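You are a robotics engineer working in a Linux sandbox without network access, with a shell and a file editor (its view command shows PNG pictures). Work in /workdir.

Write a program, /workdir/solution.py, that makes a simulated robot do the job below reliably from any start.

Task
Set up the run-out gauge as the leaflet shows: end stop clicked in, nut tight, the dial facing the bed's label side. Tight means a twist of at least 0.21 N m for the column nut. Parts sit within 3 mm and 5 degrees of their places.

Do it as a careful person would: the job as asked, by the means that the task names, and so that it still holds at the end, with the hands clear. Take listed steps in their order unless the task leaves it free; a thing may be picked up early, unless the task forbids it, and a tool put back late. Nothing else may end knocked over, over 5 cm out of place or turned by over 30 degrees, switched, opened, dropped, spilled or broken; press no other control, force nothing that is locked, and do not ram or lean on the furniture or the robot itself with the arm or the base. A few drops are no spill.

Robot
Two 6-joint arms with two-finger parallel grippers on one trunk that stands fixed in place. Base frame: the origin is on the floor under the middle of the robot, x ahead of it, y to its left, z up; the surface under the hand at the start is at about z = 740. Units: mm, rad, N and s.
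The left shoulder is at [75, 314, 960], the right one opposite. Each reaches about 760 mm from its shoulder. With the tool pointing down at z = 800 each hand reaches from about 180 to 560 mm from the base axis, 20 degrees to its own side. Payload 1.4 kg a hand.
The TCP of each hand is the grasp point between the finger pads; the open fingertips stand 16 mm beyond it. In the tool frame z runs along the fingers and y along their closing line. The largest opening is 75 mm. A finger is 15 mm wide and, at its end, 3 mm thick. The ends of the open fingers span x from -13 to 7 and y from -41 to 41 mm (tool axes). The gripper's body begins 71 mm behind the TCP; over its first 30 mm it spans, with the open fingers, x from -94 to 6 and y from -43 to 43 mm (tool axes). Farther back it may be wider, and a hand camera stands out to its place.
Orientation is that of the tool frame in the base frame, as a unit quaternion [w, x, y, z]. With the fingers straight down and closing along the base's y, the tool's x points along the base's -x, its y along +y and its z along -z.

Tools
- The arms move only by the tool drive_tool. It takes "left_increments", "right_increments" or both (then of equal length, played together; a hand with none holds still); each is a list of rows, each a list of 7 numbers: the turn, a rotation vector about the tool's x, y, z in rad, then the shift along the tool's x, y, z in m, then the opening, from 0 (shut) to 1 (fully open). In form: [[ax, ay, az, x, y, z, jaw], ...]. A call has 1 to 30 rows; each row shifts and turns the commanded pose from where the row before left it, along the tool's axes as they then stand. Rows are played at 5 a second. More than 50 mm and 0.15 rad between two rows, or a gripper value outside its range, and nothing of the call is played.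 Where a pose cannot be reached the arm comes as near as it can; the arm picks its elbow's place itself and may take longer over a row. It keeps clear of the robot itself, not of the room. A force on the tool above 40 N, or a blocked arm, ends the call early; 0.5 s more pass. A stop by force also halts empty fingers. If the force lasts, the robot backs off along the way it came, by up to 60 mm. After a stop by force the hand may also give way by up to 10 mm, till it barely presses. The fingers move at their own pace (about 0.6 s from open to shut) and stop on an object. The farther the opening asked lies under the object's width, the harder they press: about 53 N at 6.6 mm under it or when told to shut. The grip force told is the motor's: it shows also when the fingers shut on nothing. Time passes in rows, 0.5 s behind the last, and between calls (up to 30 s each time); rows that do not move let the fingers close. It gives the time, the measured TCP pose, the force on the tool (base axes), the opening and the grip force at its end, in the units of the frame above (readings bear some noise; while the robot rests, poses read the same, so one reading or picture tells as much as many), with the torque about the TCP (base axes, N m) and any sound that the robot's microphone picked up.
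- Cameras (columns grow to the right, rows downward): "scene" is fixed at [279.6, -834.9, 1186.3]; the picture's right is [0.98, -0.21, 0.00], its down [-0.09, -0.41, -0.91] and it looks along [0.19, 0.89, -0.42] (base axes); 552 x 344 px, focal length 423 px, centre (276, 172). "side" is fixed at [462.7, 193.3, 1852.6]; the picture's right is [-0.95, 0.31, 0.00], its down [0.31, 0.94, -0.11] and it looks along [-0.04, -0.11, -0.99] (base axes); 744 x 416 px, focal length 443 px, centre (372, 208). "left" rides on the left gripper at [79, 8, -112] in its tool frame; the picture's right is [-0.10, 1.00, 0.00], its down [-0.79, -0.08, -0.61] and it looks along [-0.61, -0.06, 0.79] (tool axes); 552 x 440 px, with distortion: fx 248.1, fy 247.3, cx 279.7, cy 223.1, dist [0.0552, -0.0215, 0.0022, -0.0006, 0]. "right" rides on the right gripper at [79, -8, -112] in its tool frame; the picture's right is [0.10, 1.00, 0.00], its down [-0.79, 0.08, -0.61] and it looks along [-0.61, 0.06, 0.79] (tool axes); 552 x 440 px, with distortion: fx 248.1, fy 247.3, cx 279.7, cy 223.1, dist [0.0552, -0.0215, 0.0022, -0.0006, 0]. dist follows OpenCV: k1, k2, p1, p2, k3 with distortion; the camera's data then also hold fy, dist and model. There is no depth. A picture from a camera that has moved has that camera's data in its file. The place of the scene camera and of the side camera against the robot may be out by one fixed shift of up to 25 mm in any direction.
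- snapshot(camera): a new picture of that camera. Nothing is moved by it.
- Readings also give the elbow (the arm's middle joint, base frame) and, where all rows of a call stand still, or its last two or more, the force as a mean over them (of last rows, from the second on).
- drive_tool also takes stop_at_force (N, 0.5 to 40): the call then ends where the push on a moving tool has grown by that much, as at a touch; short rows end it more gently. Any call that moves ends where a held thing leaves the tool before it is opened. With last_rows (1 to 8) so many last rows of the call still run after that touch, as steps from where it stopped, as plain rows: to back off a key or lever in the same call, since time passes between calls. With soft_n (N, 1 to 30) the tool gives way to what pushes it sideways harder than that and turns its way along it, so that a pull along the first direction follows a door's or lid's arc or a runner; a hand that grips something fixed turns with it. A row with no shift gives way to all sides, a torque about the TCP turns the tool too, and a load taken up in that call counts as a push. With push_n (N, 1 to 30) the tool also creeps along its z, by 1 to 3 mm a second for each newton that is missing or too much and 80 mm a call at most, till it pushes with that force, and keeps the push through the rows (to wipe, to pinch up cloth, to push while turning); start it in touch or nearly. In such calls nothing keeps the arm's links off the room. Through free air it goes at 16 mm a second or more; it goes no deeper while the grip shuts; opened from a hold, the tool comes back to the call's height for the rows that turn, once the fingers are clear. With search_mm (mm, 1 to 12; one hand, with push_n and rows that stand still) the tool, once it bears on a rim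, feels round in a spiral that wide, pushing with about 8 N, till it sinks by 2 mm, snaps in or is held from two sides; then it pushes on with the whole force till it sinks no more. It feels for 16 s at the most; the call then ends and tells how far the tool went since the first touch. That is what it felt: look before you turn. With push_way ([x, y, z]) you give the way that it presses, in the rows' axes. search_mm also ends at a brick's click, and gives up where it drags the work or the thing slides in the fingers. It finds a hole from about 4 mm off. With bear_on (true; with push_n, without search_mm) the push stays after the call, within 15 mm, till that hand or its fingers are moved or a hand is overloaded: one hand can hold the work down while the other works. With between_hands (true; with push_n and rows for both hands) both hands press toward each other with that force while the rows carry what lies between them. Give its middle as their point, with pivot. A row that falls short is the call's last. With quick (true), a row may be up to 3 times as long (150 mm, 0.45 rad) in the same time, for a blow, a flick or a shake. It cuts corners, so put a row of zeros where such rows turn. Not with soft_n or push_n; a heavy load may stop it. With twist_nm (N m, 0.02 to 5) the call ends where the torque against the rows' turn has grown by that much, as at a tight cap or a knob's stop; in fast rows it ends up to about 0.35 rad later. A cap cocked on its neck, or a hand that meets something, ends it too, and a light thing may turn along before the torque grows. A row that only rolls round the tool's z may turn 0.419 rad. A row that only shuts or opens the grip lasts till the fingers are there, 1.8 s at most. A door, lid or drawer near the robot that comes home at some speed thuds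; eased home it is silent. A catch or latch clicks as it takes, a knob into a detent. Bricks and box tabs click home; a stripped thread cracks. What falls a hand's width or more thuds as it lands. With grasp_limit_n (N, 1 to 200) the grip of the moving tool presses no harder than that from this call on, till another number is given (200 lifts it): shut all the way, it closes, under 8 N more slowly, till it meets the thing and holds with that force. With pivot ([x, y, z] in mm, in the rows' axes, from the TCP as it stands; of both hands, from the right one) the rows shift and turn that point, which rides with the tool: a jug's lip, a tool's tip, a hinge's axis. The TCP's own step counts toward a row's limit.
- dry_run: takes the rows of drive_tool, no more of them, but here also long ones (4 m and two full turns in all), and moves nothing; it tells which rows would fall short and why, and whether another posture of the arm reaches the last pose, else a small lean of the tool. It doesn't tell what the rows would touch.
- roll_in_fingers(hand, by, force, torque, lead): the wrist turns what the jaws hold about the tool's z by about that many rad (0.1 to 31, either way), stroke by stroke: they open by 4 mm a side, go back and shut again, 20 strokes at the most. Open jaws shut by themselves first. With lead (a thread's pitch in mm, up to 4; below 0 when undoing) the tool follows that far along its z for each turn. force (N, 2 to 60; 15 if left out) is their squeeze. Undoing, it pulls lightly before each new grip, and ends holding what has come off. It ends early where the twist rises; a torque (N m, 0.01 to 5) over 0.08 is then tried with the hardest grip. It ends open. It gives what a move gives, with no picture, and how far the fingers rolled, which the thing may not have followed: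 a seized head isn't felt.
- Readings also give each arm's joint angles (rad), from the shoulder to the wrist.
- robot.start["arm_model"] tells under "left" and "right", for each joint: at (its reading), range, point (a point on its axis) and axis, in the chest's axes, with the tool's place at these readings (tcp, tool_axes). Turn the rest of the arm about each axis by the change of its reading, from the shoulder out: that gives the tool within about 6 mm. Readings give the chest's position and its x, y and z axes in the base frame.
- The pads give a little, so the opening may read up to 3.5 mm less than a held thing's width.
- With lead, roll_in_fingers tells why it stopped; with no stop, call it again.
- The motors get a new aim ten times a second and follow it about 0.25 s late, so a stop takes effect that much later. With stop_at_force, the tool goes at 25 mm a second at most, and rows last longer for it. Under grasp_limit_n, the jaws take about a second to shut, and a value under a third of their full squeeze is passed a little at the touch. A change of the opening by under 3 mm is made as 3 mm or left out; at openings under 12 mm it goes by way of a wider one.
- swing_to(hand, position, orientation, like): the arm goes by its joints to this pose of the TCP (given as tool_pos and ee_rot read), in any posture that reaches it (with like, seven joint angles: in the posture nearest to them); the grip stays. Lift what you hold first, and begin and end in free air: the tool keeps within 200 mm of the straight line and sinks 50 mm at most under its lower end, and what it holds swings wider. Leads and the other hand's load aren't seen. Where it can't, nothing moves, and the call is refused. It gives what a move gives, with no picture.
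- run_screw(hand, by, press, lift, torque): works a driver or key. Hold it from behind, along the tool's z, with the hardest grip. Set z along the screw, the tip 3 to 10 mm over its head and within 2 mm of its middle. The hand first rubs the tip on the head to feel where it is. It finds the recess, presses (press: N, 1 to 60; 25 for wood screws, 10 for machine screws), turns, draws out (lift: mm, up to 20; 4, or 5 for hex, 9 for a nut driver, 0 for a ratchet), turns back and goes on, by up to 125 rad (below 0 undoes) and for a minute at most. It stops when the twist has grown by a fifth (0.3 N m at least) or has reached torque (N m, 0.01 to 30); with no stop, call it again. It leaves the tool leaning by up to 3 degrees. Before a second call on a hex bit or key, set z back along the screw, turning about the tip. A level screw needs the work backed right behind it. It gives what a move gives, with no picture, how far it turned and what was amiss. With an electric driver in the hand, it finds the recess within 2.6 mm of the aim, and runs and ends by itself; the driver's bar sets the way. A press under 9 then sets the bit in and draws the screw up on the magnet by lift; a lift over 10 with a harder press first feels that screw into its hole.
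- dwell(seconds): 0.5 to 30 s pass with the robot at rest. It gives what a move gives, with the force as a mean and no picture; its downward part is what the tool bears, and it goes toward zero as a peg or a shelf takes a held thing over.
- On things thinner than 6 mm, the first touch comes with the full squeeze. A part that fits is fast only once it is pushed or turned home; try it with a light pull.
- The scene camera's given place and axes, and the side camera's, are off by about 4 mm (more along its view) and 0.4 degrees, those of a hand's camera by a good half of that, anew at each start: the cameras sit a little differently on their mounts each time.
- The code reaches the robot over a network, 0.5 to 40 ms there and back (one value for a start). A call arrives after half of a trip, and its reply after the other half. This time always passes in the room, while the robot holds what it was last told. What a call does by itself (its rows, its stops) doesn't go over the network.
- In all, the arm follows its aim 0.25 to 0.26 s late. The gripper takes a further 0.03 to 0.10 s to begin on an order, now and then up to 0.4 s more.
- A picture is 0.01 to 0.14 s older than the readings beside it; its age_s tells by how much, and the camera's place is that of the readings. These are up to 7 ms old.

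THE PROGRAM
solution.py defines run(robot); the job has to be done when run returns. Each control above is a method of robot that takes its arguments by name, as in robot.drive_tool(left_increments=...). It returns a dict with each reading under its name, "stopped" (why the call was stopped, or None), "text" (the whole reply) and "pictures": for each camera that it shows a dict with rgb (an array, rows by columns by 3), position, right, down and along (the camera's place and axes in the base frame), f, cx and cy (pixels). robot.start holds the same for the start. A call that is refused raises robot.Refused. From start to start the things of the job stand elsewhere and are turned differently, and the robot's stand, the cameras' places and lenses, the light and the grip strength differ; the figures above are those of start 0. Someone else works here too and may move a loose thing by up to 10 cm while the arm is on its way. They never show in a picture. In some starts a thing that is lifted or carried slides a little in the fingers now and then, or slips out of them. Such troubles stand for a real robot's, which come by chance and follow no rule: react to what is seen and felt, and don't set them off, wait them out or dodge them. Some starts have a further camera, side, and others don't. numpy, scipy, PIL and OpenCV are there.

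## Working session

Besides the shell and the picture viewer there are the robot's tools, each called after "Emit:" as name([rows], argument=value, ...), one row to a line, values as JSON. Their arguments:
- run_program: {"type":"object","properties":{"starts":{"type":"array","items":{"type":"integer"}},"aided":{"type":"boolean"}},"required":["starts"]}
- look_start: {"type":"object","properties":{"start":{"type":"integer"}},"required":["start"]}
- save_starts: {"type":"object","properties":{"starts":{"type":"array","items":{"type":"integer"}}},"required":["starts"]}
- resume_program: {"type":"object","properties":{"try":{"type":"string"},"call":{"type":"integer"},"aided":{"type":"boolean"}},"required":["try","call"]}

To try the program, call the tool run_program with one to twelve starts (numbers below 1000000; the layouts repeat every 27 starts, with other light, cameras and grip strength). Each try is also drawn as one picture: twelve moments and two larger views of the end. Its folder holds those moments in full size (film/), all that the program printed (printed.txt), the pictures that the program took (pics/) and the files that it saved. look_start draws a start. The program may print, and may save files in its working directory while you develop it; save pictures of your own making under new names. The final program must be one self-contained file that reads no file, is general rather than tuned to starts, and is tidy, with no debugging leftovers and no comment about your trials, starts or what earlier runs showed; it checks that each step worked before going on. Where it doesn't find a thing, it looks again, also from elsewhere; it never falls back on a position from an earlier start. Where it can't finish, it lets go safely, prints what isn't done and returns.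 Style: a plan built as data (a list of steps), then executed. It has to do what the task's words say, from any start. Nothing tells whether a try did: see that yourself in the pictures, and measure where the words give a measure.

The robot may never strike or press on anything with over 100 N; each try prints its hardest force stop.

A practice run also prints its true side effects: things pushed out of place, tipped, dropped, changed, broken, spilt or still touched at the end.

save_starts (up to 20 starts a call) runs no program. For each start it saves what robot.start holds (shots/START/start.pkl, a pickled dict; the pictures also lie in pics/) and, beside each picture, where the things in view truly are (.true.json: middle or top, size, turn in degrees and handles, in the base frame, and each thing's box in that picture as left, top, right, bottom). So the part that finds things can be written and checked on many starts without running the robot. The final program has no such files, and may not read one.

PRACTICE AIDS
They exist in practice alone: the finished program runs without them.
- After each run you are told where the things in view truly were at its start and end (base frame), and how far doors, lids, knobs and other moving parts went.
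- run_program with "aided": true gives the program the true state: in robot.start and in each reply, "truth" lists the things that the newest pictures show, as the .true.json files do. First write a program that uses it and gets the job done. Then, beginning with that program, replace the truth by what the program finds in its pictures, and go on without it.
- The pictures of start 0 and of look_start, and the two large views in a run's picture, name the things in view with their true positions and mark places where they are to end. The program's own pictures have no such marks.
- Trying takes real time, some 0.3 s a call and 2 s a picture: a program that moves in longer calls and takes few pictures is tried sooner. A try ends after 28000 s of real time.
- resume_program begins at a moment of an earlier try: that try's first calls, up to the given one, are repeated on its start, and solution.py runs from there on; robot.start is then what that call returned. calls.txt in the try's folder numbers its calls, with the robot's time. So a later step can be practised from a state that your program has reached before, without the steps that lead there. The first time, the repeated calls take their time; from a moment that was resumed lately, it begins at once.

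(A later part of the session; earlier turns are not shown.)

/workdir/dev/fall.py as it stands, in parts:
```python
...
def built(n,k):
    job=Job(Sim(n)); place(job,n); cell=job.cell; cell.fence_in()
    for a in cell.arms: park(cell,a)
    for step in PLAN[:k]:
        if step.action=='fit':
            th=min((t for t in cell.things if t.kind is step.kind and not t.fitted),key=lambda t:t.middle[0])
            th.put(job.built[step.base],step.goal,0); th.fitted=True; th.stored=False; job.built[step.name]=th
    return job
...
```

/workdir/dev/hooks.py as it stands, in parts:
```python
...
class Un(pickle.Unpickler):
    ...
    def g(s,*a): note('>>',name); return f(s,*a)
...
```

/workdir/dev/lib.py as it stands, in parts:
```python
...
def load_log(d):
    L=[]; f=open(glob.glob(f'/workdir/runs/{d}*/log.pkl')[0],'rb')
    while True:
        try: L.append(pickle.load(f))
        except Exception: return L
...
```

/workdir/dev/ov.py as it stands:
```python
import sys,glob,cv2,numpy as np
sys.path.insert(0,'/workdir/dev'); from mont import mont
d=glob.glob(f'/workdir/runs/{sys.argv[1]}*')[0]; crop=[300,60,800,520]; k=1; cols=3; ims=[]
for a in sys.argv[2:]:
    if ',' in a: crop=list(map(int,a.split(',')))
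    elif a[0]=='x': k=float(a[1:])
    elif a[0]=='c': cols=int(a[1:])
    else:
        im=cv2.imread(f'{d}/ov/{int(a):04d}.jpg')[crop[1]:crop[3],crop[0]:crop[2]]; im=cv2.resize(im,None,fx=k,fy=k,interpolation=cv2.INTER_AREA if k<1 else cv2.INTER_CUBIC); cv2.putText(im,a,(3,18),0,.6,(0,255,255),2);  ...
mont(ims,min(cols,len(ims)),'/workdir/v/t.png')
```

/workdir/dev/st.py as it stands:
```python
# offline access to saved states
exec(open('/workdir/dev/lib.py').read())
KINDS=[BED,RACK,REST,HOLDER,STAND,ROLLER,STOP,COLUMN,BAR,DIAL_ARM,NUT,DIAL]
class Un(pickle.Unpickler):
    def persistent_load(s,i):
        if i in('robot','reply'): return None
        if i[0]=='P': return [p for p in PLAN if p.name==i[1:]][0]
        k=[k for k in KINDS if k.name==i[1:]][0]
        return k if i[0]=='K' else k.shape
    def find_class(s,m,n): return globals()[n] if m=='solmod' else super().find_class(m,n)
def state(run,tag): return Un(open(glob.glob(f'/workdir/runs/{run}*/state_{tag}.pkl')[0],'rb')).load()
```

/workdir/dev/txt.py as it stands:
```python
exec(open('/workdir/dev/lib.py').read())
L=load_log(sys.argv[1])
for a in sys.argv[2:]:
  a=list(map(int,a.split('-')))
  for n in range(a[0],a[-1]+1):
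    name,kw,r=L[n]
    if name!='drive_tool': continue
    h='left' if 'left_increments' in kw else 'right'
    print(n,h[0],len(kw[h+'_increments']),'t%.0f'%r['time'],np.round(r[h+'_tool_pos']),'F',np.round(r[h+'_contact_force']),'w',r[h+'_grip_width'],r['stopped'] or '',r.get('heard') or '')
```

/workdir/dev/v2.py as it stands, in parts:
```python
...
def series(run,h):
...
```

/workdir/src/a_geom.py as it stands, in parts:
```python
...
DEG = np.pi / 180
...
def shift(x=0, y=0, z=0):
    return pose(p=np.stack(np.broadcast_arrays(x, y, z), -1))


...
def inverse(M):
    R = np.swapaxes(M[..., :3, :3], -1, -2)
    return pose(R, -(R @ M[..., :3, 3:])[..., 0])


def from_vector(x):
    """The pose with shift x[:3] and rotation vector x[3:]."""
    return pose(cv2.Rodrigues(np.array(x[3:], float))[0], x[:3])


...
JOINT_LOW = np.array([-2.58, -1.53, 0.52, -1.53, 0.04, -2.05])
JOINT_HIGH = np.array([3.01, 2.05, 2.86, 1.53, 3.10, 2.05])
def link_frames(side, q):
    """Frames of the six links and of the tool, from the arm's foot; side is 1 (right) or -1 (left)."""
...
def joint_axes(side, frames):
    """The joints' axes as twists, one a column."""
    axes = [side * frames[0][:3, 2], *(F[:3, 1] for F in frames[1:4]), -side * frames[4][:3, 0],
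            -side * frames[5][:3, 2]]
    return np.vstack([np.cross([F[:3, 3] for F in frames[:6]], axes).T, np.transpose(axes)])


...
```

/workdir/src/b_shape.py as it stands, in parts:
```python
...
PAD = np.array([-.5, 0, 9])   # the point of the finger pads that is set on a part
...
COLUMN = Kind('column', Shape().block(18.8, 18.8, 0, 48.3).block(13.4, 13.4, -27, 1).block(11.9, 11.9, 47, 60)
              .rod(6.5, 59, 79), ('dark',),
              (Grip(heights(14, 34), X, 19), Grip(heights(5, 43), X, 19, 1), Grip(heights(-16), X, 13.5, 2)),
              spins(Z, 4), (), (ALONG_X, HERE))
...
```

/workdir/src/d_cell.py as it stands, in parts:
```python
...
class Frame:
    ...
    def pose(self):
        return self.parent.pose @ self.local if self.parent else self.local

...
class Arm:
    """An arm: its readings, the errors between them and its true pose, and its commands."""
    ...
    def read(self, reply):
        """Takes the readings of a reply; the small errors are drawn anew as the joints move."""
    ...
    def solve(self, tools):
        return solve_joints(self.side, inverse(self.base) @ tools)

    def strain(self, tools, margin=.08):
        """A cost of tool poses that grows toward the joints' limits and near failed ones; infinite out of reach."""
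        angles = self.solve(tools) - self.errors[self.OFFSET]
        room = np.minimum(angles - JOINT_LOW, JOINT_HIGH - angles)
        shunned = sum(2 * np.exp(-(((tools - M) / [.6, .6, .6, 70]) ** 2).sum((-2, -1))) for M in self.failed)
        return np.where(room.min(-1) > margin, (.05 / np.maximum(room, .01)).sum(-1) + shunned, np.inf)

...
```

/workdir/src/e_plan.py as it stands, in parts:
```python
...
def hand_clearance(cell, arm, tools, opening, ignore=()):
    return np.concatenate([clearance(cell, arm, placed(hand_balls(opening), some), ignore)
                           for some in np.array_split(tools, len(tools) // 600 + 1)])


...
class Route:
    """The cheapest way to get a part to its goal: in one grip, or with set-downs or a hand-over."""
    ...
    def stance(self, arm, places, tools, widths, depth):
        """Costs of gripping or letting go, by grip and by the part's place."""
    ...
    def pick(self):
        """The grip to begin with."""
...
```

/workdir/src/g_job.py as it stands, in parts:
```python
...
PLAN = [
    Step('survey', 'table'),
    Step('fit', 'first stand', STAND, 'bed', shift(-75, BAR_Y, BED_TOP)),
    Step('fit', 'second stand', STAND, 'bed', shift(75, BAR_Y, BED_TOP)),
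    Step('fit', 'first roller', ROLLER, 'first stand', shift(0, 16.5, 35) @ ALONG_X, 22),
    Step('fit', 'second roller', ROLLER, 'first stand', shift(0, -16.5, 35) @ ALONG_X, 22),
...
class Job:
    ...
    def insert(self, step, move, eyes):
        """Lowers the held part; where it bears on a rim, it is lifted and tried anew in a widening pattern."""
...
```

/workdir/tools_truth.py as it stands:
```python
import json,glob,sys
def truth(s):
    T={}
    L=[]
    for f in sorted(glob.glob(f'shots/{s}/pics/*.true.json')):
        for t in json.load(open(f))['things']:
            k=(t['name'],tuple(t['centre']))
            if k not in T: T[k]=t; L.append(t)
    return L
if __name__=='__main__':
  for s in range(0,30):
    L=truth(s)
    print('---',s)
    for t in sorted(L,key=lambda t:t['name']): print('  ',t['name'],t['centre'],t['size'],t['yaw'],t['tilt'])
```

```bash
cd /workdir && cat > dev/v3.py <<'E'
__name__='x'
exec(open('/workdir/dev/v2.py').read())
import re,collections
data=collections.defaultdict(list)
for run in ['031_start90','031_start77','031_start86','031_start75','028_start45','028_start44','028_start28']:
    steps=[(int(l.split()[0]),int(l.split()[3])) for l in open(glob.glob(f'/workdir/runs/{run}*/notes.txt')[0]) if '## step' in l]
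    L=load_log(run)
    for h in('left','right'):
        side=-1 if h=='left' else 1; lastq=None
        for i,q,c,tau,d,mv,flag,e in series(run,h):
            r=L[i][2]; st=[s for n,s in steps if n<i][-1]
            rows=np.array(L[i][1].get(h+'_increments',[[0]*7]))
            if mv>.25 and not flag and len(rows)>6:
                held=rows[-1,6]==0 and r[h+'_grip_width']>4
                F=link_frames(side,q); g=np.r_[Z,np.cross((F[-1]@[*PAD,1])[:3],Z)]@joint_axes(side,F)/Arm.STIFFNESS
                # error along the give direction, as a vertical drop
                drop=(link_frames(side,c)[-1]-F[-1])[2,3]; unitdrop=(link_frames(side,q+g*.01)[-1]-F[-1])[2,3]*100
                data[PLAN[st].kind.name if held else 'none'].append((drop,unitdrop,run[-2:],-(q-c)[3],g[3]))
for k,v in data.items():
    a=np.array([x[:2] for x in v]); w=a[:,0]@a[:,1]/(a[:,1]@a[:,1]); b=np.array([x[3:] for x in v])
    print(k,len(v),'N %.2f'%w,'J4 N %.2f'%(b[:,0]@b[:,1]/(b[:,1]@b[:,1])),'res %.1f raw %.1f'%((a[:,0]-w*a[:,1]).std(),np.sqrt((a[:,0]**2).mean())), {r:round(np.mean([x[0]/x[1] for x in v if x[2]==r]),2) for r in set(x[2] for x in v)})
E
OMP_NUM_THREADS=1 python dev/v3.py 2>&1 | sed 's/np.float64//g'
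```

```text
none 595 N -0.15 J4 N 0.10 res 2.5 raw 2.6 {'86': (0.31), '44': (-0.17), '90': (-0.43), '75': (0.35), '45': (-0.23), '28': (-0.21), '77': (0.07)}
roller stand 15 N 0.50 J4 N 1.05 res 1.7 raw 2.9 {'86': (0.34), '44': (0.27), '90': (0.59), '75': (0.85), '45': (0.81), '28': (0.04), '77': (0.04)}
roller 34 N 0.43 J4 N 0.82 res 6.8 raw 7.1 {'86': (0.56), '44': (0.4), '90': (0.53), '75': (1.11), '45': (-0.82), '28': (0.51), '77': (-0.03)}
column 11 N 1.54 J4 N 2.87 res 3.0 raw 11.8 {'86': (1.2), '44': (0.6), '90': (1.78), '75': (1.76), '45': (0.91), '28': (1.55), '77': (1.47)}
test bar 6 N 0.60 J4 N 1.19 res 1.4 raw 3.2 {'86': (0.51), '90': (0.38), '75': (1.24), '45': (0.36), '28': (0.68), '77': (1.02)}
dial arm 11 N 0.29 J4 N 1.61 res 2.0 raw 2.4 {'86': (0.93), '44': (0.96), '90': (0.88), '75': (0.32), '45': (-0.07), '28': (0.23), '77': (1.31)}
column nut 121 N -0.37 J4 N -1.32 res 3.3 raw 3.9 {'86': (0.72), '44': (-1.02), '90': (-0.7), '75': (0.56), '45': (-0.22), '28': (-0.49), '77': (0.37)}
dial 15 N 1.00 J4 N 2.09 res 2.9 raw 8.8 {'86': (1.48), '44': (0.76), '90': (0.97), '75': (0.86), '45': (0.76), '28': (0.83), '77': (1.35)}
end stop 8 N 0.61 J4 N 1.45 res 1.4 raw 4.4 {'86': (0.49), '44': (0.53), '90': (0.65), '75': (1.04), '45': (0.51), '28': (0.56), '77': (0.66)}
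```

```bash
cd /workdir && cat > dev/v4.py <<'E'
exec(open('/workdir/dev/st.py').read())
job=state('031_start90',9); cell=job.cell; step=PLAN[9]
thing=[t for t in cell.things if t.kind is COLUMN][0]
route=Route(cell,thing,job.built['bed'].pose@step.goal,step.depth)
m=route.pick(); print(m.what,m.cost,m.arm.name, m.tool)
arm=m.arm
for x in ([0]*6,[.3,-4.8,-.6,1.3,-.1,.5],[.1,-.7,-.4,1.5,-.4,1.8]):
    local=inverse(m.tool)@from_vector(np.array(x)*[1,1,1,DEG,DEG,DEG])
    tools=route.goals@inverse(local)
    print(x, route.stance(arm,route.goals,inverse(local)[None],np.array([19]),27))
    for T in tools:
        if np.isfinite(arm.strain(T,-.1)): print('   ',T[2,2],[np.round((arm.solve(M)-arm.errors[:6])/DEG) for M in (T,shift(z=42)@T,T@shift(z=-50))], [hand_clearance(cell,arm,T[None]@shift(z=-b),o,[thing]) for o,b in((35,0),(19,0),(35,30))])
print(JOINT_LOW/DEG,JOINT_HIGH/DEG)
E
OMP_NUM_THREADS=1 python dev/v4.py 2>&1 | sed 's/array//g'
```

```text
pick 3.263158635076774 right [[-0.   -1.    0.   -0.  ]
 [-0.71  0.    0.71 -6.72]
 [-0.71  0.   -0.71 40.01]
 [ 0.    0.    0.    1.  ]]
[0, 0, 0, 0, 0, 0] [[1.81  inf  inf  inf]]
    -0.7102482307925666 [([ 38.,  68.,  43.,  34., 118.,  30.]), ([ 38.,  67.,  35.,  43., 118.,  30.]), ([ 41.,  57.,  56.,  34., 119.,  32.])] [([24.35]), ([24.35]), ([25.])]
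[0.3, -4.8, -0.6, 1.3, -0.1, 0.5] [[inf inf inf inf]]
    -0.7260374692609963 [([ 38.,  72.,  34.,  40., 117.,  30.]), ([ 38.,  77.,  14.,  55., 117.,  30.]), ([ 40.,  60.,  49.,  38., 119.,  33.])] [([24.81]), ([24.82]), ([25.])]
[0.1, -0.7, -0.4, 1.5, -0.4, 1.8] [[inf inf inf inf]]
    -0.7284785682340881 [([ 38.,  71.,  35.,  40., 118.,  32.]), ([ 38.,  74.,  20.,  53., 118.,  32.]), ([ 41.,  60.,  50.,  39., 119.,  35.])] [([24.6]), ([24.65]), ([25.])]
[-147.82  -87.66   29.79  -87.66    2.29 -117.46] [172.46 117.46 163.87  87.66 177.62 117.46]
```

```bash
cd /workdir && awk '$1>=505 && $1<=560' runs/031_start73/notes.txt | cut -c1-150; python dev/ov.py 031_start73 512 513 c2 200,100,900,700 x1
```

```text
 505    see r nut 0.81/1.00 d0.5
 508    see r nut 0.86/0.85 d1.6
 508 held, off plan [0.4 0.8 0.4 1.4 -0.8 -0.2] opening 27.10
 508 carry fit 1.11
 510    see r nut 0.89/0.81 d0.6
 511    see r column 0.34/0.16 d0.6 nut 0.92/0.83 d0.2
 513    see r column 0.23/0.16 d0.4 nut 0.89/0.81 d0.1
 513 TROUBLE fit the nut the column is not where it was
 515 >> search
 518    see l 
 520    see l 
 522    see l 
 524    see l 
 524 carry fit 1.07
 527    see r nut 0.85/0.83 d0.5
 528    see r column 0.18/0.16 d0.5 nut 0.88/0.79 d0.3
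 530    see r column 0.21/0.17 d0.8 nut 0.88/0.80 d0.2
 530 TROUBLE fit the nut the column is not where it was
 532 >> search
 535    see l 
 537    see l 
 539    see l 
 541    see l 
 543    see l 
 543 carry fit 1.06
 546    see r nut 0.88/0.80 d0.8
 547    see r column 0.24/0.18 d0.2 nut 0.89/0.84 d0.1
 549    see r column 0.18/0.16 d1.8 nut 0.89/0.80 d0.3
 549 TROUBLE fit the nut the column is not where it was
 551 >> search
 554    see l 
 556    see l 
 558    see l 
 560    see l [ WARN:0@0.008] global loadsave.cpp:275 findDecoder imread_('/workdir/runs/031_start73/ov/0512.jpg'): can't open/read file: check file path/integrity
Traceback (most recent call last):
  File "/workdir/dev/ov.py", line 9, in <module>
    im=cv2.imread(f'{d}/ov/{int(a):04d}.jpg')[crop[1]:crop[3],crop[0]:crop[2]]; im=cv2.resize(im,None,fx=k,fy=k,interpolation=cv2.INTER_AREA if k<1 else cv2.INTER_CUBIC); cv2.putText(im,a,(3,18),0,.6,(0,255,255),2); ims.append(im)
       ~~~~~~~~~~~~~~~~~~~~~~~~~~~~~~~~~~~~~~^^^^^^^^^^^^^^^^^^^^^^^^^^^^^^^^^
TypeError: 'NoneType' object is not subscriptable
```

View /workdir/v/t.png

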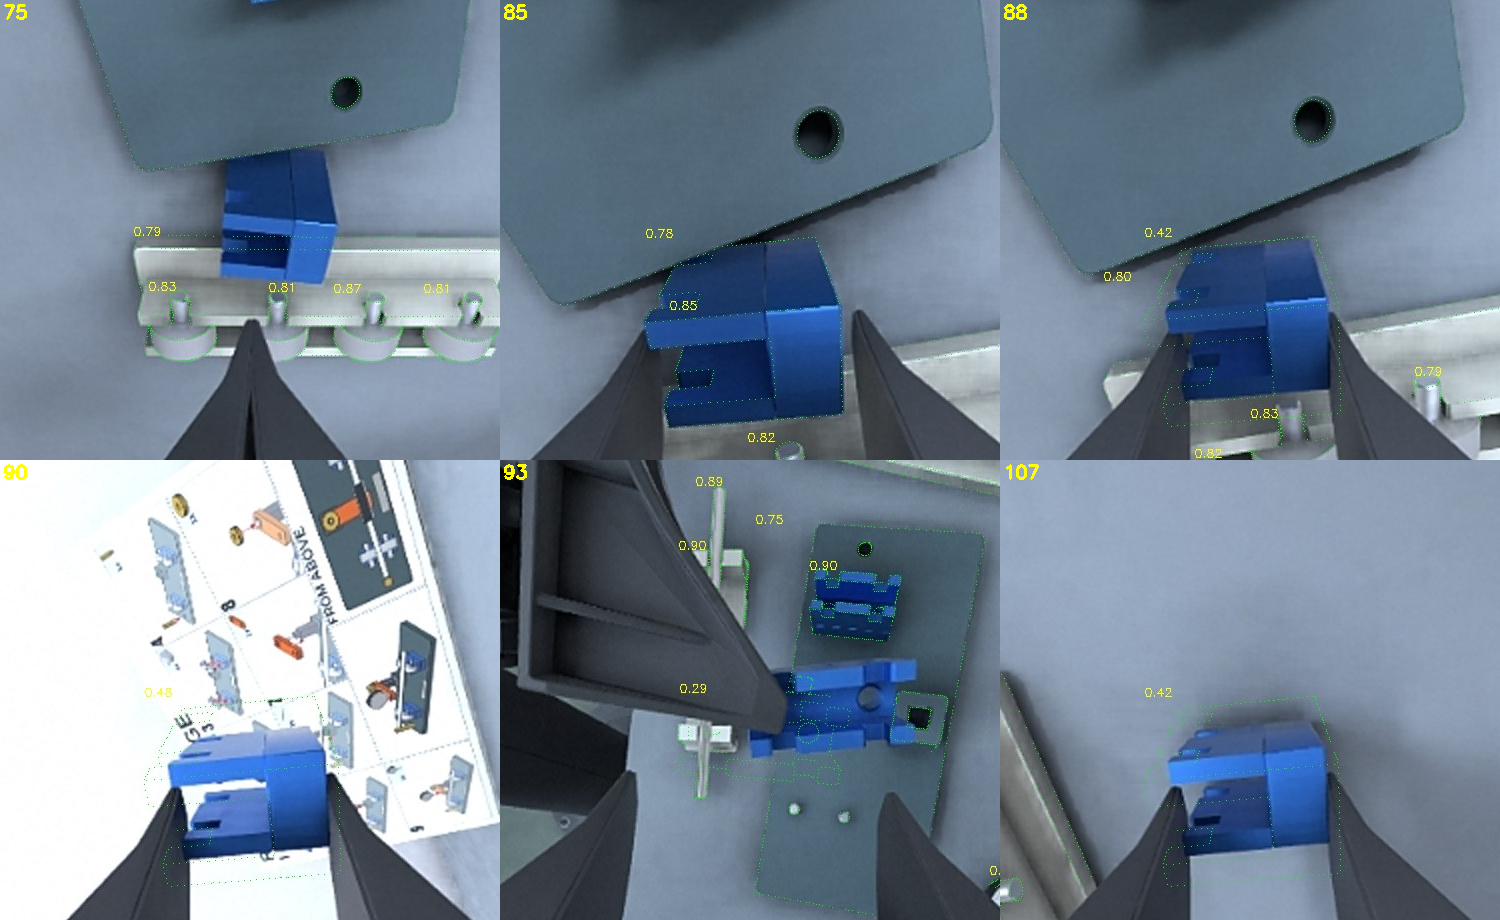

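```bash
cd /workdir && awk '$1>=395 && $1<=600' runs/031_start75/notes.txt | cut -c1-150 | grep -v "see . *$\|carry\|miss [lr]" | awk '/ see /{printf "%s%s:%s%s%s%s ", $1,$3,$5,$6,$8,$9; next} {print}'; ls runs/031_start75 runs/031_start75/film | head -40
```

```text
396l:0.75/0.65d1.0 398l:0.78/0.59d0.3 401l:0.78/0.39d22.5  401 held, off plan [-0.8 -0.5 -0.8 -0.2 -0.0 0.1] opening 8.00
403l:0.86/0.39d0.9 405l:0.72/0.48d0.40.84/0.39d3.3 406r:0.70/0.33d2.1none 408l:0.69/0.47d0.60.85/0.39d3.7 409r:0.69/0.32d0.8none  409 hover [-17.4 -1.7 -6.9 0.2 -0.3 0.8]
 410   peck 0 aim [0.0 0.0] miss [-2.6 1.6 7.7]
 411   peck 0 aim [1.0 -0.6] miss [-0.1 0.4 1.0]
 412 slid [-2.4 -0.4 1.8 0.5 1.2 -0.2]
416l:0.73/0.49d0.20.91/0.81d14.3 417r:0.71/0.34d0.80.90/0.98d6.6  417 confirm 3.60 1.37 [0.9 0.9] [-2.8 -0.5 -2.3 -0.2 1.4 0.1]
 417 TROUBLE fit the test bar the test bar does not sit in its place
 419 pick test bar right cost 2.19 tilt 34 w 9.00 at [461.8 137.5 808.3]
 423 wider test bar 0.52 0.94 1.35
423r:0.94/0.71d10.1 425r:0.96/0.75d6.4 427r:0.93/0.72d7.8 429r:0.90/0.68d6.0 432r:0.94/0.46d0.7  432 held, off plan [-0.2 -0.1 0.2 0.3 -0.5 -0.0] opening 8.00
434r:0.94/0.47d1.3 436r:0.78/0.48d0.50.94/0.45d1.4 437l:0.66/0.67d1.90.75/0.63d2.8 439r:0.81/0.47d0.50.95/0.45d0.6 440l:0.65/0.69d0.50.69/0.63d5.1  440 hover [-14.8 -0.1 10.2 0.1 -0.7 -0.4]
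 441   peck 0 aim [0.0 0.0] miss [-0.8 -2.0 5.7]
 442   peck 0 aim [0.3 0.8] miss [0.9 0.6 0.7]
 443 slid [0.6 -0.5 -4.3 0.1 -0.7 -0.7]
447r:0.73/0.50d0.80.92/0.76d3.8 448l:0.62/0.68d0.30.64/0.82d5.1  448 confirm 2.72 0.29 [0.9 0.6] [-0.0 -0.1 -2.7 -0.1 0.3 -0.7]
 448 TROUBLE fit the test bar the test bar does not sit in its place
 450 pick test bar left cost 2.52 tilt 20 w 9.00 at [461.8 138.2 805.5]
455l:0.94/0.83d2.7 457l:0.95/0.67d0.6 459l:0.95/0.61d1.0 462l:0.89/0.55d1.0 465l:0.91/0.36d0.8  465 held, off plan [0.4 0.0 -1.1 -0.3 -0.1 0.1] opening 8.00
467l:0.91/0.37d4.4 469l:0.74/0.46d0.80.95/0.35d0.8 470r:0.73/0.53d2.80.86/0.54d2.4 472l:0.72/0.47d0.50.96/0.37d0.2 473r:0.74/0.51d0.60.85/0.50d0.5  473 hover [-14.0 -5.7 6.1 0.0 0.8 -1.5]
 474   peck 0 aim [0.0 0.0] miss [-2.6 0.4 4.7]
 475   peck 0 aim [1.0 -0.1] miss [-0.1 -0.5 -1.0]
 476 slid [-1.5 -1.3 -3.1 0.7 -0.8 0.3]
480l:0.72/0.49d1.10.96/0.69d3.2 481r:0.73/0.50d0.60.58/0.66d1.2  481 confirm 2.88 1.61 [1.0 0.6] [-1.6 -0.4 -2.4 0.5 -1.5 0.6]
 481 TROUBLE fit the test bar the test bar does not sit in its place
 483 pick test bar left cost 3.16 tilt 42 w 9.00 at [460.5 137.4 807.1]
 487 wider test bar 0.66 0.90 2.19
487l:0.90/0.67d10.6 490l:0.65/0.84d6.1 492l:0.90/0.83d4.0 495l:0.78/0.75d7.7  499 wider test bar 0.64 0.85 1.08
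499l:0.85/0.60d6.2  499 held, off plan [-1.9 -0.7 -3.3 -0.5 0.8 -0.2] opening 8.30
501l:0.88/0.60d4.0 503l:0.78/0.42d0.40.86/0.60d4.7 504r:0.69/0.63d2.30.70/0.50d8.1 506l:0.77/0.42d3.10.85/0.61d0.6 507r:0.64/0.69d0.60.69/0.49d3.8  507 hover [-15.9 -5.0 9.2 0.1 0.8 -1.1]
 508   peck 0 aim [0.0 0.0] miss [-5.7 0.0 4.6]
 509   peck 0 aim [2.3 -0.0] miss [-1.0 -0.9 -1.1]
 510 slid [-1.5 -1.8 -2.8 0.8 -0.7 -0.1]
514l:0.71/0.32d1.00.85/0.86d5.7 515r:0.67/0.71d0.60.73/0.73d4.3  515 confirm 0.75 0.16 [0.8 0.7] [-0.5 0.0 -0.5 0.1 0.1 0.1]
 515 == state 11 call 515 real 998s
 515 ## step 11 fit the dial arm
518r:0.83/1.00d2.0  518 pick dial arm left cost 2.00 tilt 15 w 26.00 at [349.7 -63.7 747.2]
522l:0.96/1.00d0.8 524l:0.95/1.00d0.5 526l:0.96/1.00d0.4 528l:0.94/1.00d0.3 531l:0.93/0.81d0.8  531 held, off plan [0.1 -0.2 -0.1 0.2 -0.1 0.3] opening 25.30
 532 >> DROP [369.2 -15.1 880.5]
 534 TROUBLE fit the dial arm the dial arm has slipped out of the fingers
 536 >> search
539r:0.71/0.36d3.0  539 candidate [384.1 24.4 745.9] 0.82
 542   pin [383.9 24.0 747.0] [98.7 94.5] True
 544   pin [384.1 23.9 746.8] [98.6 94.3 89.1] True
546l:0.86/1.00d6.0  546 pick dial arm left cost 1.45 tilt 12 w 26.00 at [384.2 23.0 744.6]
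549l:0.79/1.00d2.2 551l:0.15/1.00d0.7  551 TROUBLE fit the dial arm the dial arm is not where it was
 553 >> search
555l:0.79/1.00d1.4  555 candidate [335.5 45.3 747.4] 0.81
 557   pin [335.5 45.1 747.5] [97.4 93.6] True
 559   pin [335.3 45.1 747.5] [97.4 93.3 93.0] True
561l:0.93/1.00d2.1  561 pick dial arm left cost 2.04 tilt 7 w 26.00 at [335.6 45.1 746.5]
564l:0.98/1.00d0.4 566l:0.95/1.00d0.3 568l:0.95/1.00d0.5 572l:0.93/1.00d0.9 575l:0.93/0.81d0.5  575 held, off plan [0.2 -0.4 -0.2 0.0 -0.3 0.2] opening 25.30
577l:0.91/0.81d0.7 579l:nonearmd0.1 580r:0.77/0.75d0.30.71/0.88d0.7 582l:nonearmd0.2 583r:0.73/0.74d0.30.73/0.78d0.3  583 hover [-1.8 -1.0 33.6 -0.1 0.3 -0.0]
 584   peck 0 aim [0.0 0.0] miss [-1.8 -0.1 23.8]
 585   peck 0 aim [0.7 0.0] miss [-1.5 -1.0 15.1]
 586   peck 0 aim [1.1 0.4] miss [-0.1 -0.1 7.0]
 587   peck 0 aim [0.9 0.3] miss [0.1 -0.5 -0.1]
591l:0.72/0.19d0.90.85/0.96d2.9 592r:0.79/0.56d0.30.85/0.97d0.6  592 confirm 1.16 2.19 [0.8 0.8] [-0.2 0.1 -1.1 2.2 0.1 0.0]
 592 == state 12 call 592 real 1170s
 592 ## step 12 fit the nut
 592 pick column nut left cost 4.41 tilt 45 w 28.00 at [521.5 -132.5 747.0]
596l:0.83/1.00d2.4 598l:0.80/1.00d1.0 600l:0.81/1.00d0.9 runs/031_start75:
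calls.txt
film
film.png
log.pkl
notes.txt
ov
pics
printed.txt
solution.py
state_1.call
state_1.pkl
state_10.call
state_10.pkl
state_11.call
state_11.pkl
state_12.call
state_12.pkl
state_13.call
state_13.pkl
state_14.call
state_14.pkl
state_15.call
state_15.pkl
state_2.call
state_2.pkl
state_3.call
state_3.pkl
state_4.call
state_4.pkl
state_5.call
state_5.pkl
state_6.call
state_6.pkl
state_7.call
state_7.pkl
state_8.call
state_8.pkl
state_9.call
state_9.pkl
```

```bash
cd /workdir && cat dev/raw.py; python dev/raw.py 031_start75 524 566 531 575 c2 180,90,420,330 x3; python - <<'E'
import sys; sys.path.insert(0,'/workdir')
from tools_truth import truth
for t in truth(21): print({k:v for k,v in t.items() if k not in('box',)})
E
```

```text
# raw.py RUN n:cx,cy,w ... (cx,cy in 2x overlay pixels)
exec(open('/workdir/dev/lib.py').read())
L=load_log(sys.argv[1]); ims=[]
for a in sys.argv[2:]:
    n,c=a.split(':'); cx,cy,w=map(int,c.split(',')); name,kw,r=L[int(n)]; im=decode(r)['pictures'][kw['camera']]['rgb'][...,::-1]; k=450/w*2
    im=cv2.warpAffine((255*(im/255)**.7).astype('u1'),np.array([[k,0,225-k*cx/2],[0,k,225-k*cy/2]]),(450,450),flags=cv2.INTER_CUBIC); cv2.putText(im,n,(3,18),0,.6,(0,255,255),2); ims.append(im)
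mont(ims,min(3,len(ims)),'/workdir/v/t.png')
{'name': 'gauge bed', 'centre': [490.0, 128.0, 763.0], 'size': [290.0, 124.0, 46.0], 'yaw': -83.0, 'tilt': 0, 'foot_top_z': [740.0, 786.0]}
{'name': 'roller stand', 'centre': [302.0, 354.0, 760.0], 'size': [27.0, 58.0, 41.0], 'yaw': 27.0, 'tilt': 0, 'foot_top_z': [740.0, 781.0]}
{'name': 'roller stand', 'centre': [435.0, 458.0, 760.0], 'size': [27.0, 58.0, 41.0], 'yaw': -31.0, 'tilt': 0, 'foot_top_z': [740.0, 781.0]}
{'name': 'steel roller', 'centre': [402.0, 337.0, 775.0], 'size': [40.0, 32.0, 32.0], 'yaw': -89.0, 'tilt': 0, 'foot_top_z': [759.0, 791.0]}
{'name': 'steel roller', 'centre': [448.0, 337.0, 775.0], 'size': [40.0, 32.0, 32.0], 'yaw': -89.0, 'tilt': 0, 'foot_top_z': [759.0, 791.0]}
{'name': 'steel roller', 'centre': [494.0, 338.0, 775.0], 'size': [40.0, 32.0, 32.0], 'yaw': -89.0, 'tilt': 0, 'foot_top_z': [759.0, 791.0]}
{'name': 'steel roller', 'centre': [540.0, 339.0, 775.0], 'size': [40.0, 32.0, 32.0], 'yaw': -89.0, 'tilt': 0, 'foot_top_z': [759.0, 791.0]}
{'name': 'square column', 'centre': [608.0, -116.0, 808.0], 'size': [19.0, 19.0, 106.0], 'yaw': -86.0, 'tilt': 0, 'foot_top_z': [755.0, 861.0]}
{'name': 'test bar', 'centre': [350.0, 147.0, 764.0], 'size': [240.0, 9.0, 9.0], 'yaw': -96.0, 'tilt': 0, 'foot_top_z': [760.0, 769.0]}
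{'name': 'dial arm', 'centre': [351.0, -70.0, 747.0], 'size': [26.0, 86.0, 14.0], 'yaw': -75.0, 'tilt': 0, 'foot_top_z': [740.0, 754.0]}
{'name': 'small dial indicator', 'centre': [323.0, -228.0, 749.0], 'size': [55.0, 18.0, 99.0], 'yaw': 34.0, 'tilt': 90, 'foot_top_z': [740.0, 758.0]}
{'name': 'brass end stop', 'centre': [603.0, -54.0, 805.0], 'size': [15.0, 15.0, 70.0], 'yaw': -86.0, 'tilt': 0, 'foot_top_z': [770.0, 840.0]}
{'name': 'column nut', 'centre': [520.0, -144.0, 747.0], 'size': [28.0, 28.0, 14.0], 'yaw': -150.0, 'tilt': 0, 'foot_top_z': [740.0, 754.0]}
{'name': 'nylon bar rest', 'centre': [350.0, 147.0, 753.0], 'size': [156.0, 44.0, 26.0], 'yaw': -96.0, 'tilt': 0, 'foot_top_z': [740.0, 766.0]}
{'name': 'nylon roller holder', 'centre': [471.0, 338.0, 760.0], 'size': [60.0, 184.0, 41.0], 'yaw': -89.0, 'tilt': 0, 'foot_top_z': [740.0, 781.0]}
{'name': 'nylon gauge holder', 'centre': [608.0, -116.0, 761.0], 'size': [168.0, 56.0, 42.0], 'yaw': -86.0, 'tilt': 0, 'foot_top_z': [740.0, 782.0]}Traceback (most recent call last):
  File "/workdir/dev/raw.py", line 5, in <module>
    n,c=a.split(':'); cx,cy,w=map(int,c.split(',')); name,kw,r=L[int(n)]; im=decode(r)['pictures'][kw['camera']]['rgb'][...,::-1]; k=450/w*2
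    ^^^
ValueError: not enough values to unpack (expected 2, got 1)
```

View /workdir/v/t.png

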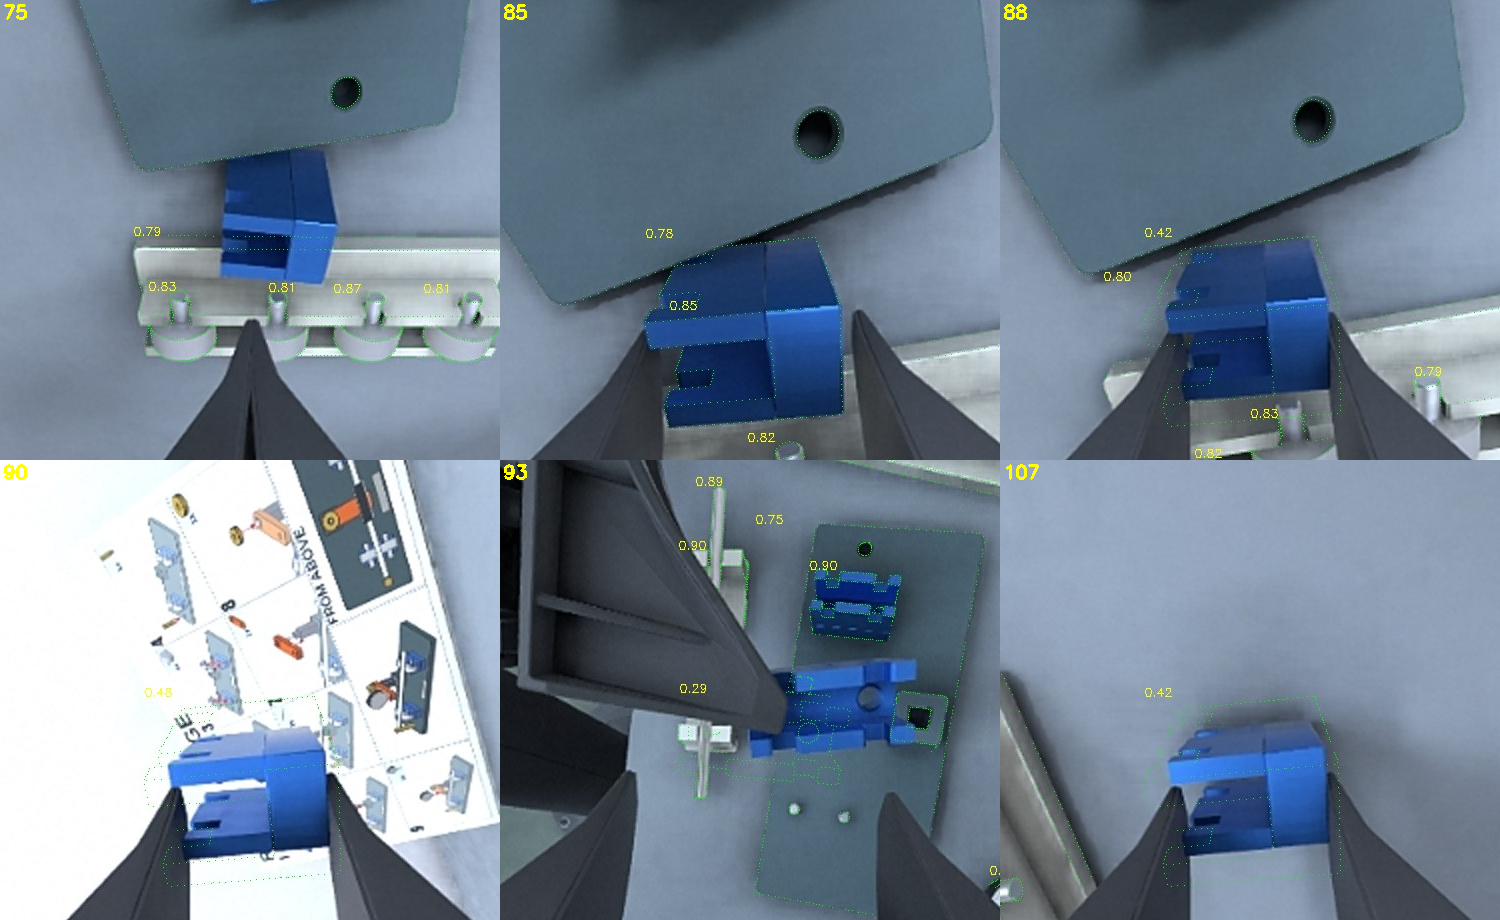

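```bash
cd /workdir && python dev/raw.py 031_start75 528:540,400,400 572:540,400,400 575:540,400,400 && echo ok
```

```text
ok
```

View /workdir/v/t.png

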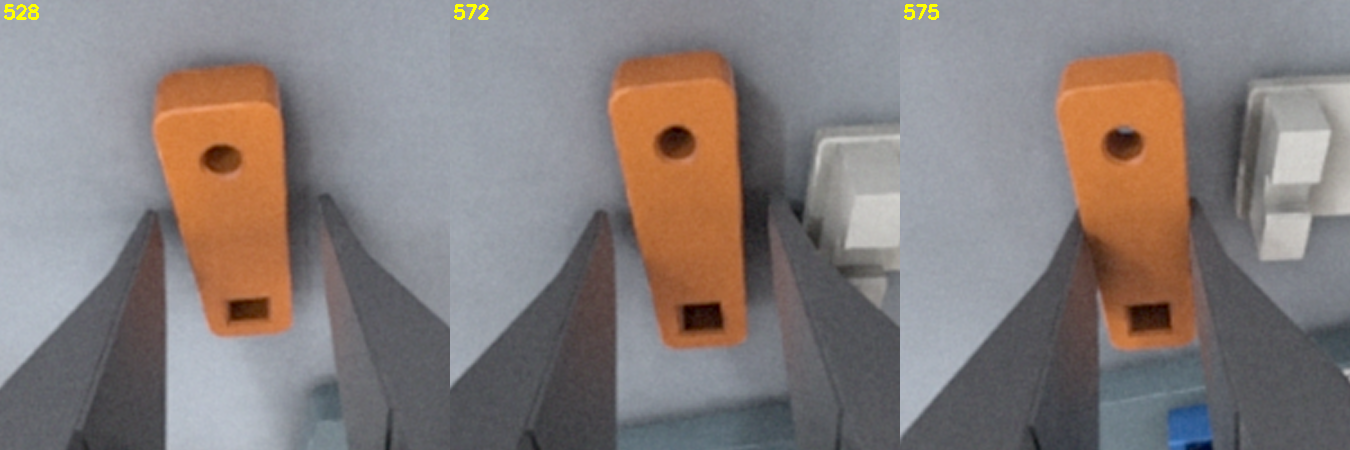

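```bash
cd /workdir && awk '$1>=425 && $1<=466' runs/031_start96/notes.txt | cut -c1-150; awk '$1>=360 && $1<=372' runs/031_start96/notes.txt | cut -c1-150; python dev/txt.py 031_start96 443-461; cat dev/top.py; ls runs/031_start96/ov | awk -F. '$1>=428 && $1<=466{printf "%s ",$1}'
```

```text
 425    see l bed 0.79/0.47 d1.0 bar 0.88/0.82 d3.4
 426    see r bed 0.69/0.60 d0.6 bar 0.79/0.89 d3.0
 426 confirm 0.41 0.04 [0.9 0.8] [0.4 -0.0 -0.1 -0.0 -0.0 0.5]
 426 == state 11 call 426 real 875s
 426 ## step 11 fit the dial arm
 428 miss right 4.44 0.80
 429 wider dial arm 0.33 0.96 2.64
 429    see r arm 0.96/1.00 d13.6
 429 >> nudge
 432 miss right 6.45 0.75
 433 wider holder 0.00 1.00 2.04
 433    see r holder 1.00/0.55 d14.9
 435 miss right 5.00 0.40
 437 lag 12.59
 438 lag 4.14
 440 nudged [3.7 1.3 -12.9]
 443    see r holder 0.90/0.84 d14.2
 443 >> nudge
 446    see r arm 0.96/1.00 d7.6
 450 nudged [1.5 0.3 1.4]
 453    see r arm 0.99/1.00 d18.5
 453 >> nudge
 456    see r arm 0.97/1.00 d5.6
 459 nudged [-3.9 1.5 -8.5]
 460 miss right 5.42 0.52
 462    see r arm 0.98/1.00 d7.8
 462 TROUBLE fit the dial arm no hand can grip the dial arm
 466    see r arm 0.98/1.00 d1.6
 466 TROUBLE fit the dial arm no hand can grip the dial arm
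 362 miss right 7.55 1.27
 363    see r bed 0.79/0.30 d1.6 column 0.80/0.82 d2.4
 364    see l bed 0.71/0.25 d0.7 column 0.70/0.64 d0.4
 364 confirm 0.37 0.28 [0.8 0.7] [0.3 0.3 -0.0 0.2 -0.1 0.1]
 364 == state 10 call 364 real 748s
 364 ## step 10 fit the test bar
 364 pick test bar left cost 1.25 tilt 2 w 9.00 at [324.3 3.0 764.4]
 368    see l bar 0.29/0.81 d3.3
 368 TROUBLE fit the test bar the test bar is not where it was
 370 >> search
 372    see l 
 372 pick test bar left cost 1.23 tilt 2 w 9.00 at [324.9 7.3 764.1]
444 r 2 t656 [ 585. -297.  878.] F [ 2. -0.  0.] w 0.0  
445 r 7 t658 [ 705. -315.  805.] F [-3.  1.  0.] w 0.0  
447 r 5 t659 [ 707. -311.  776.] F [1. 0. 1.] w 0.0  
448 r 1 t660 [ 708. -309.  777.] F [-2.  0. -0.] w 0.0  
449 r 9 t662 [ 754. -305.  779.] F [-7.  1.  2.] w 0.0  
450 r 2 t663 [ 754. -306.  778.] F [ 3.  0. -1.] w 0.0  
451 r 6 t665 [ 749. -309.  806.] F [ 4.  0. -1.] w 0.0  
452 r 4 t666 [ 709. -288.  844.] F [-6. -0. -0.] w 0.0  
454 r 2 t673 [ 709. -288.  844.] F [-1.  0. -0.] w 0.0  
455 r 4 t675 [ 743. -314.  809.] F [ 6. -1. -2.] w 0.0  
457 r 5 t676 [ 746. -312.  780.] F [-2. -0.  0.] w 0.0  
458 r 5 t678 [ 772. -300.  788.] F [ 6. -1. -0.] w 0.0  
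459 r 2 t679 [ 772. -301.  788.] F [-0.  0. -1.] w 0.0  
460 r 6 t681 [ 766. -305.  812.] F [-1. -0. -0.] w 0.0  
461 r 4 t682 [ 716. -264.  843.] F [ 8.  0. -1.] w 0.0  
import sys; A=sys.argv[1:]; sys.argv=sys.argv[:1]; __name__='x'
exec(open('/workdir/dev/sim.py').read())
def top(cell,label='',k=.42,extra=()):
    im=np.full((int(760*k),int(1300*k),3),255,np.uint8)
    P=lambda p: np.c_[(650-p[:,1])*k,(880-p[:,0])*k].astype('i4')
    for s in (1,-1):
        for r in (485,600,690): cv2.circle(im,tuple(map(int,P(np.array([[60,300*s]]))[0])),int(r*k),(220,220,220),1)
    for t in extra:
        M=shift(*t['centre'][:2])@turn(Z,t['yaw']*DEG); w,l=t['size'][:2]
        cv2.polylines(im,[P(apply(M,np.array([[w,l,0],[w,-l,0],[-w,-l,0],[-w,l,0]])/2))],True,(0,0,255),1)
    for t in cell.things:
        for c in t.shape.corners: cv2.polylines(im,[cv2.convexHull(P(apply(t.pose,c)))],True,(0,0,0),1)
    cv2.putText(im,str(label),(3,18),0,.6,(255,0,0),2); return im
ims=[]
for n in map(int,A):
    job=Job(Sim(n)); place(job,n)
    ims.append(top(job.cell,n,extra=[t for t in truth(n) if t['name'] not in NAMES and t['name'] not in('steel roller','square column','test bar','end stop')]))
mont(ims,3,'/workdir/v/t.png')
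0429 0433 0443 0446 0453 0456 0462 0466 
```

```bash
cd /workdir && python dev/ov.py 031_start96 429 433 443 446 453 456 462 368 c4 150,100,950,800 x0.5 && echo ok
```

```text
ok
```

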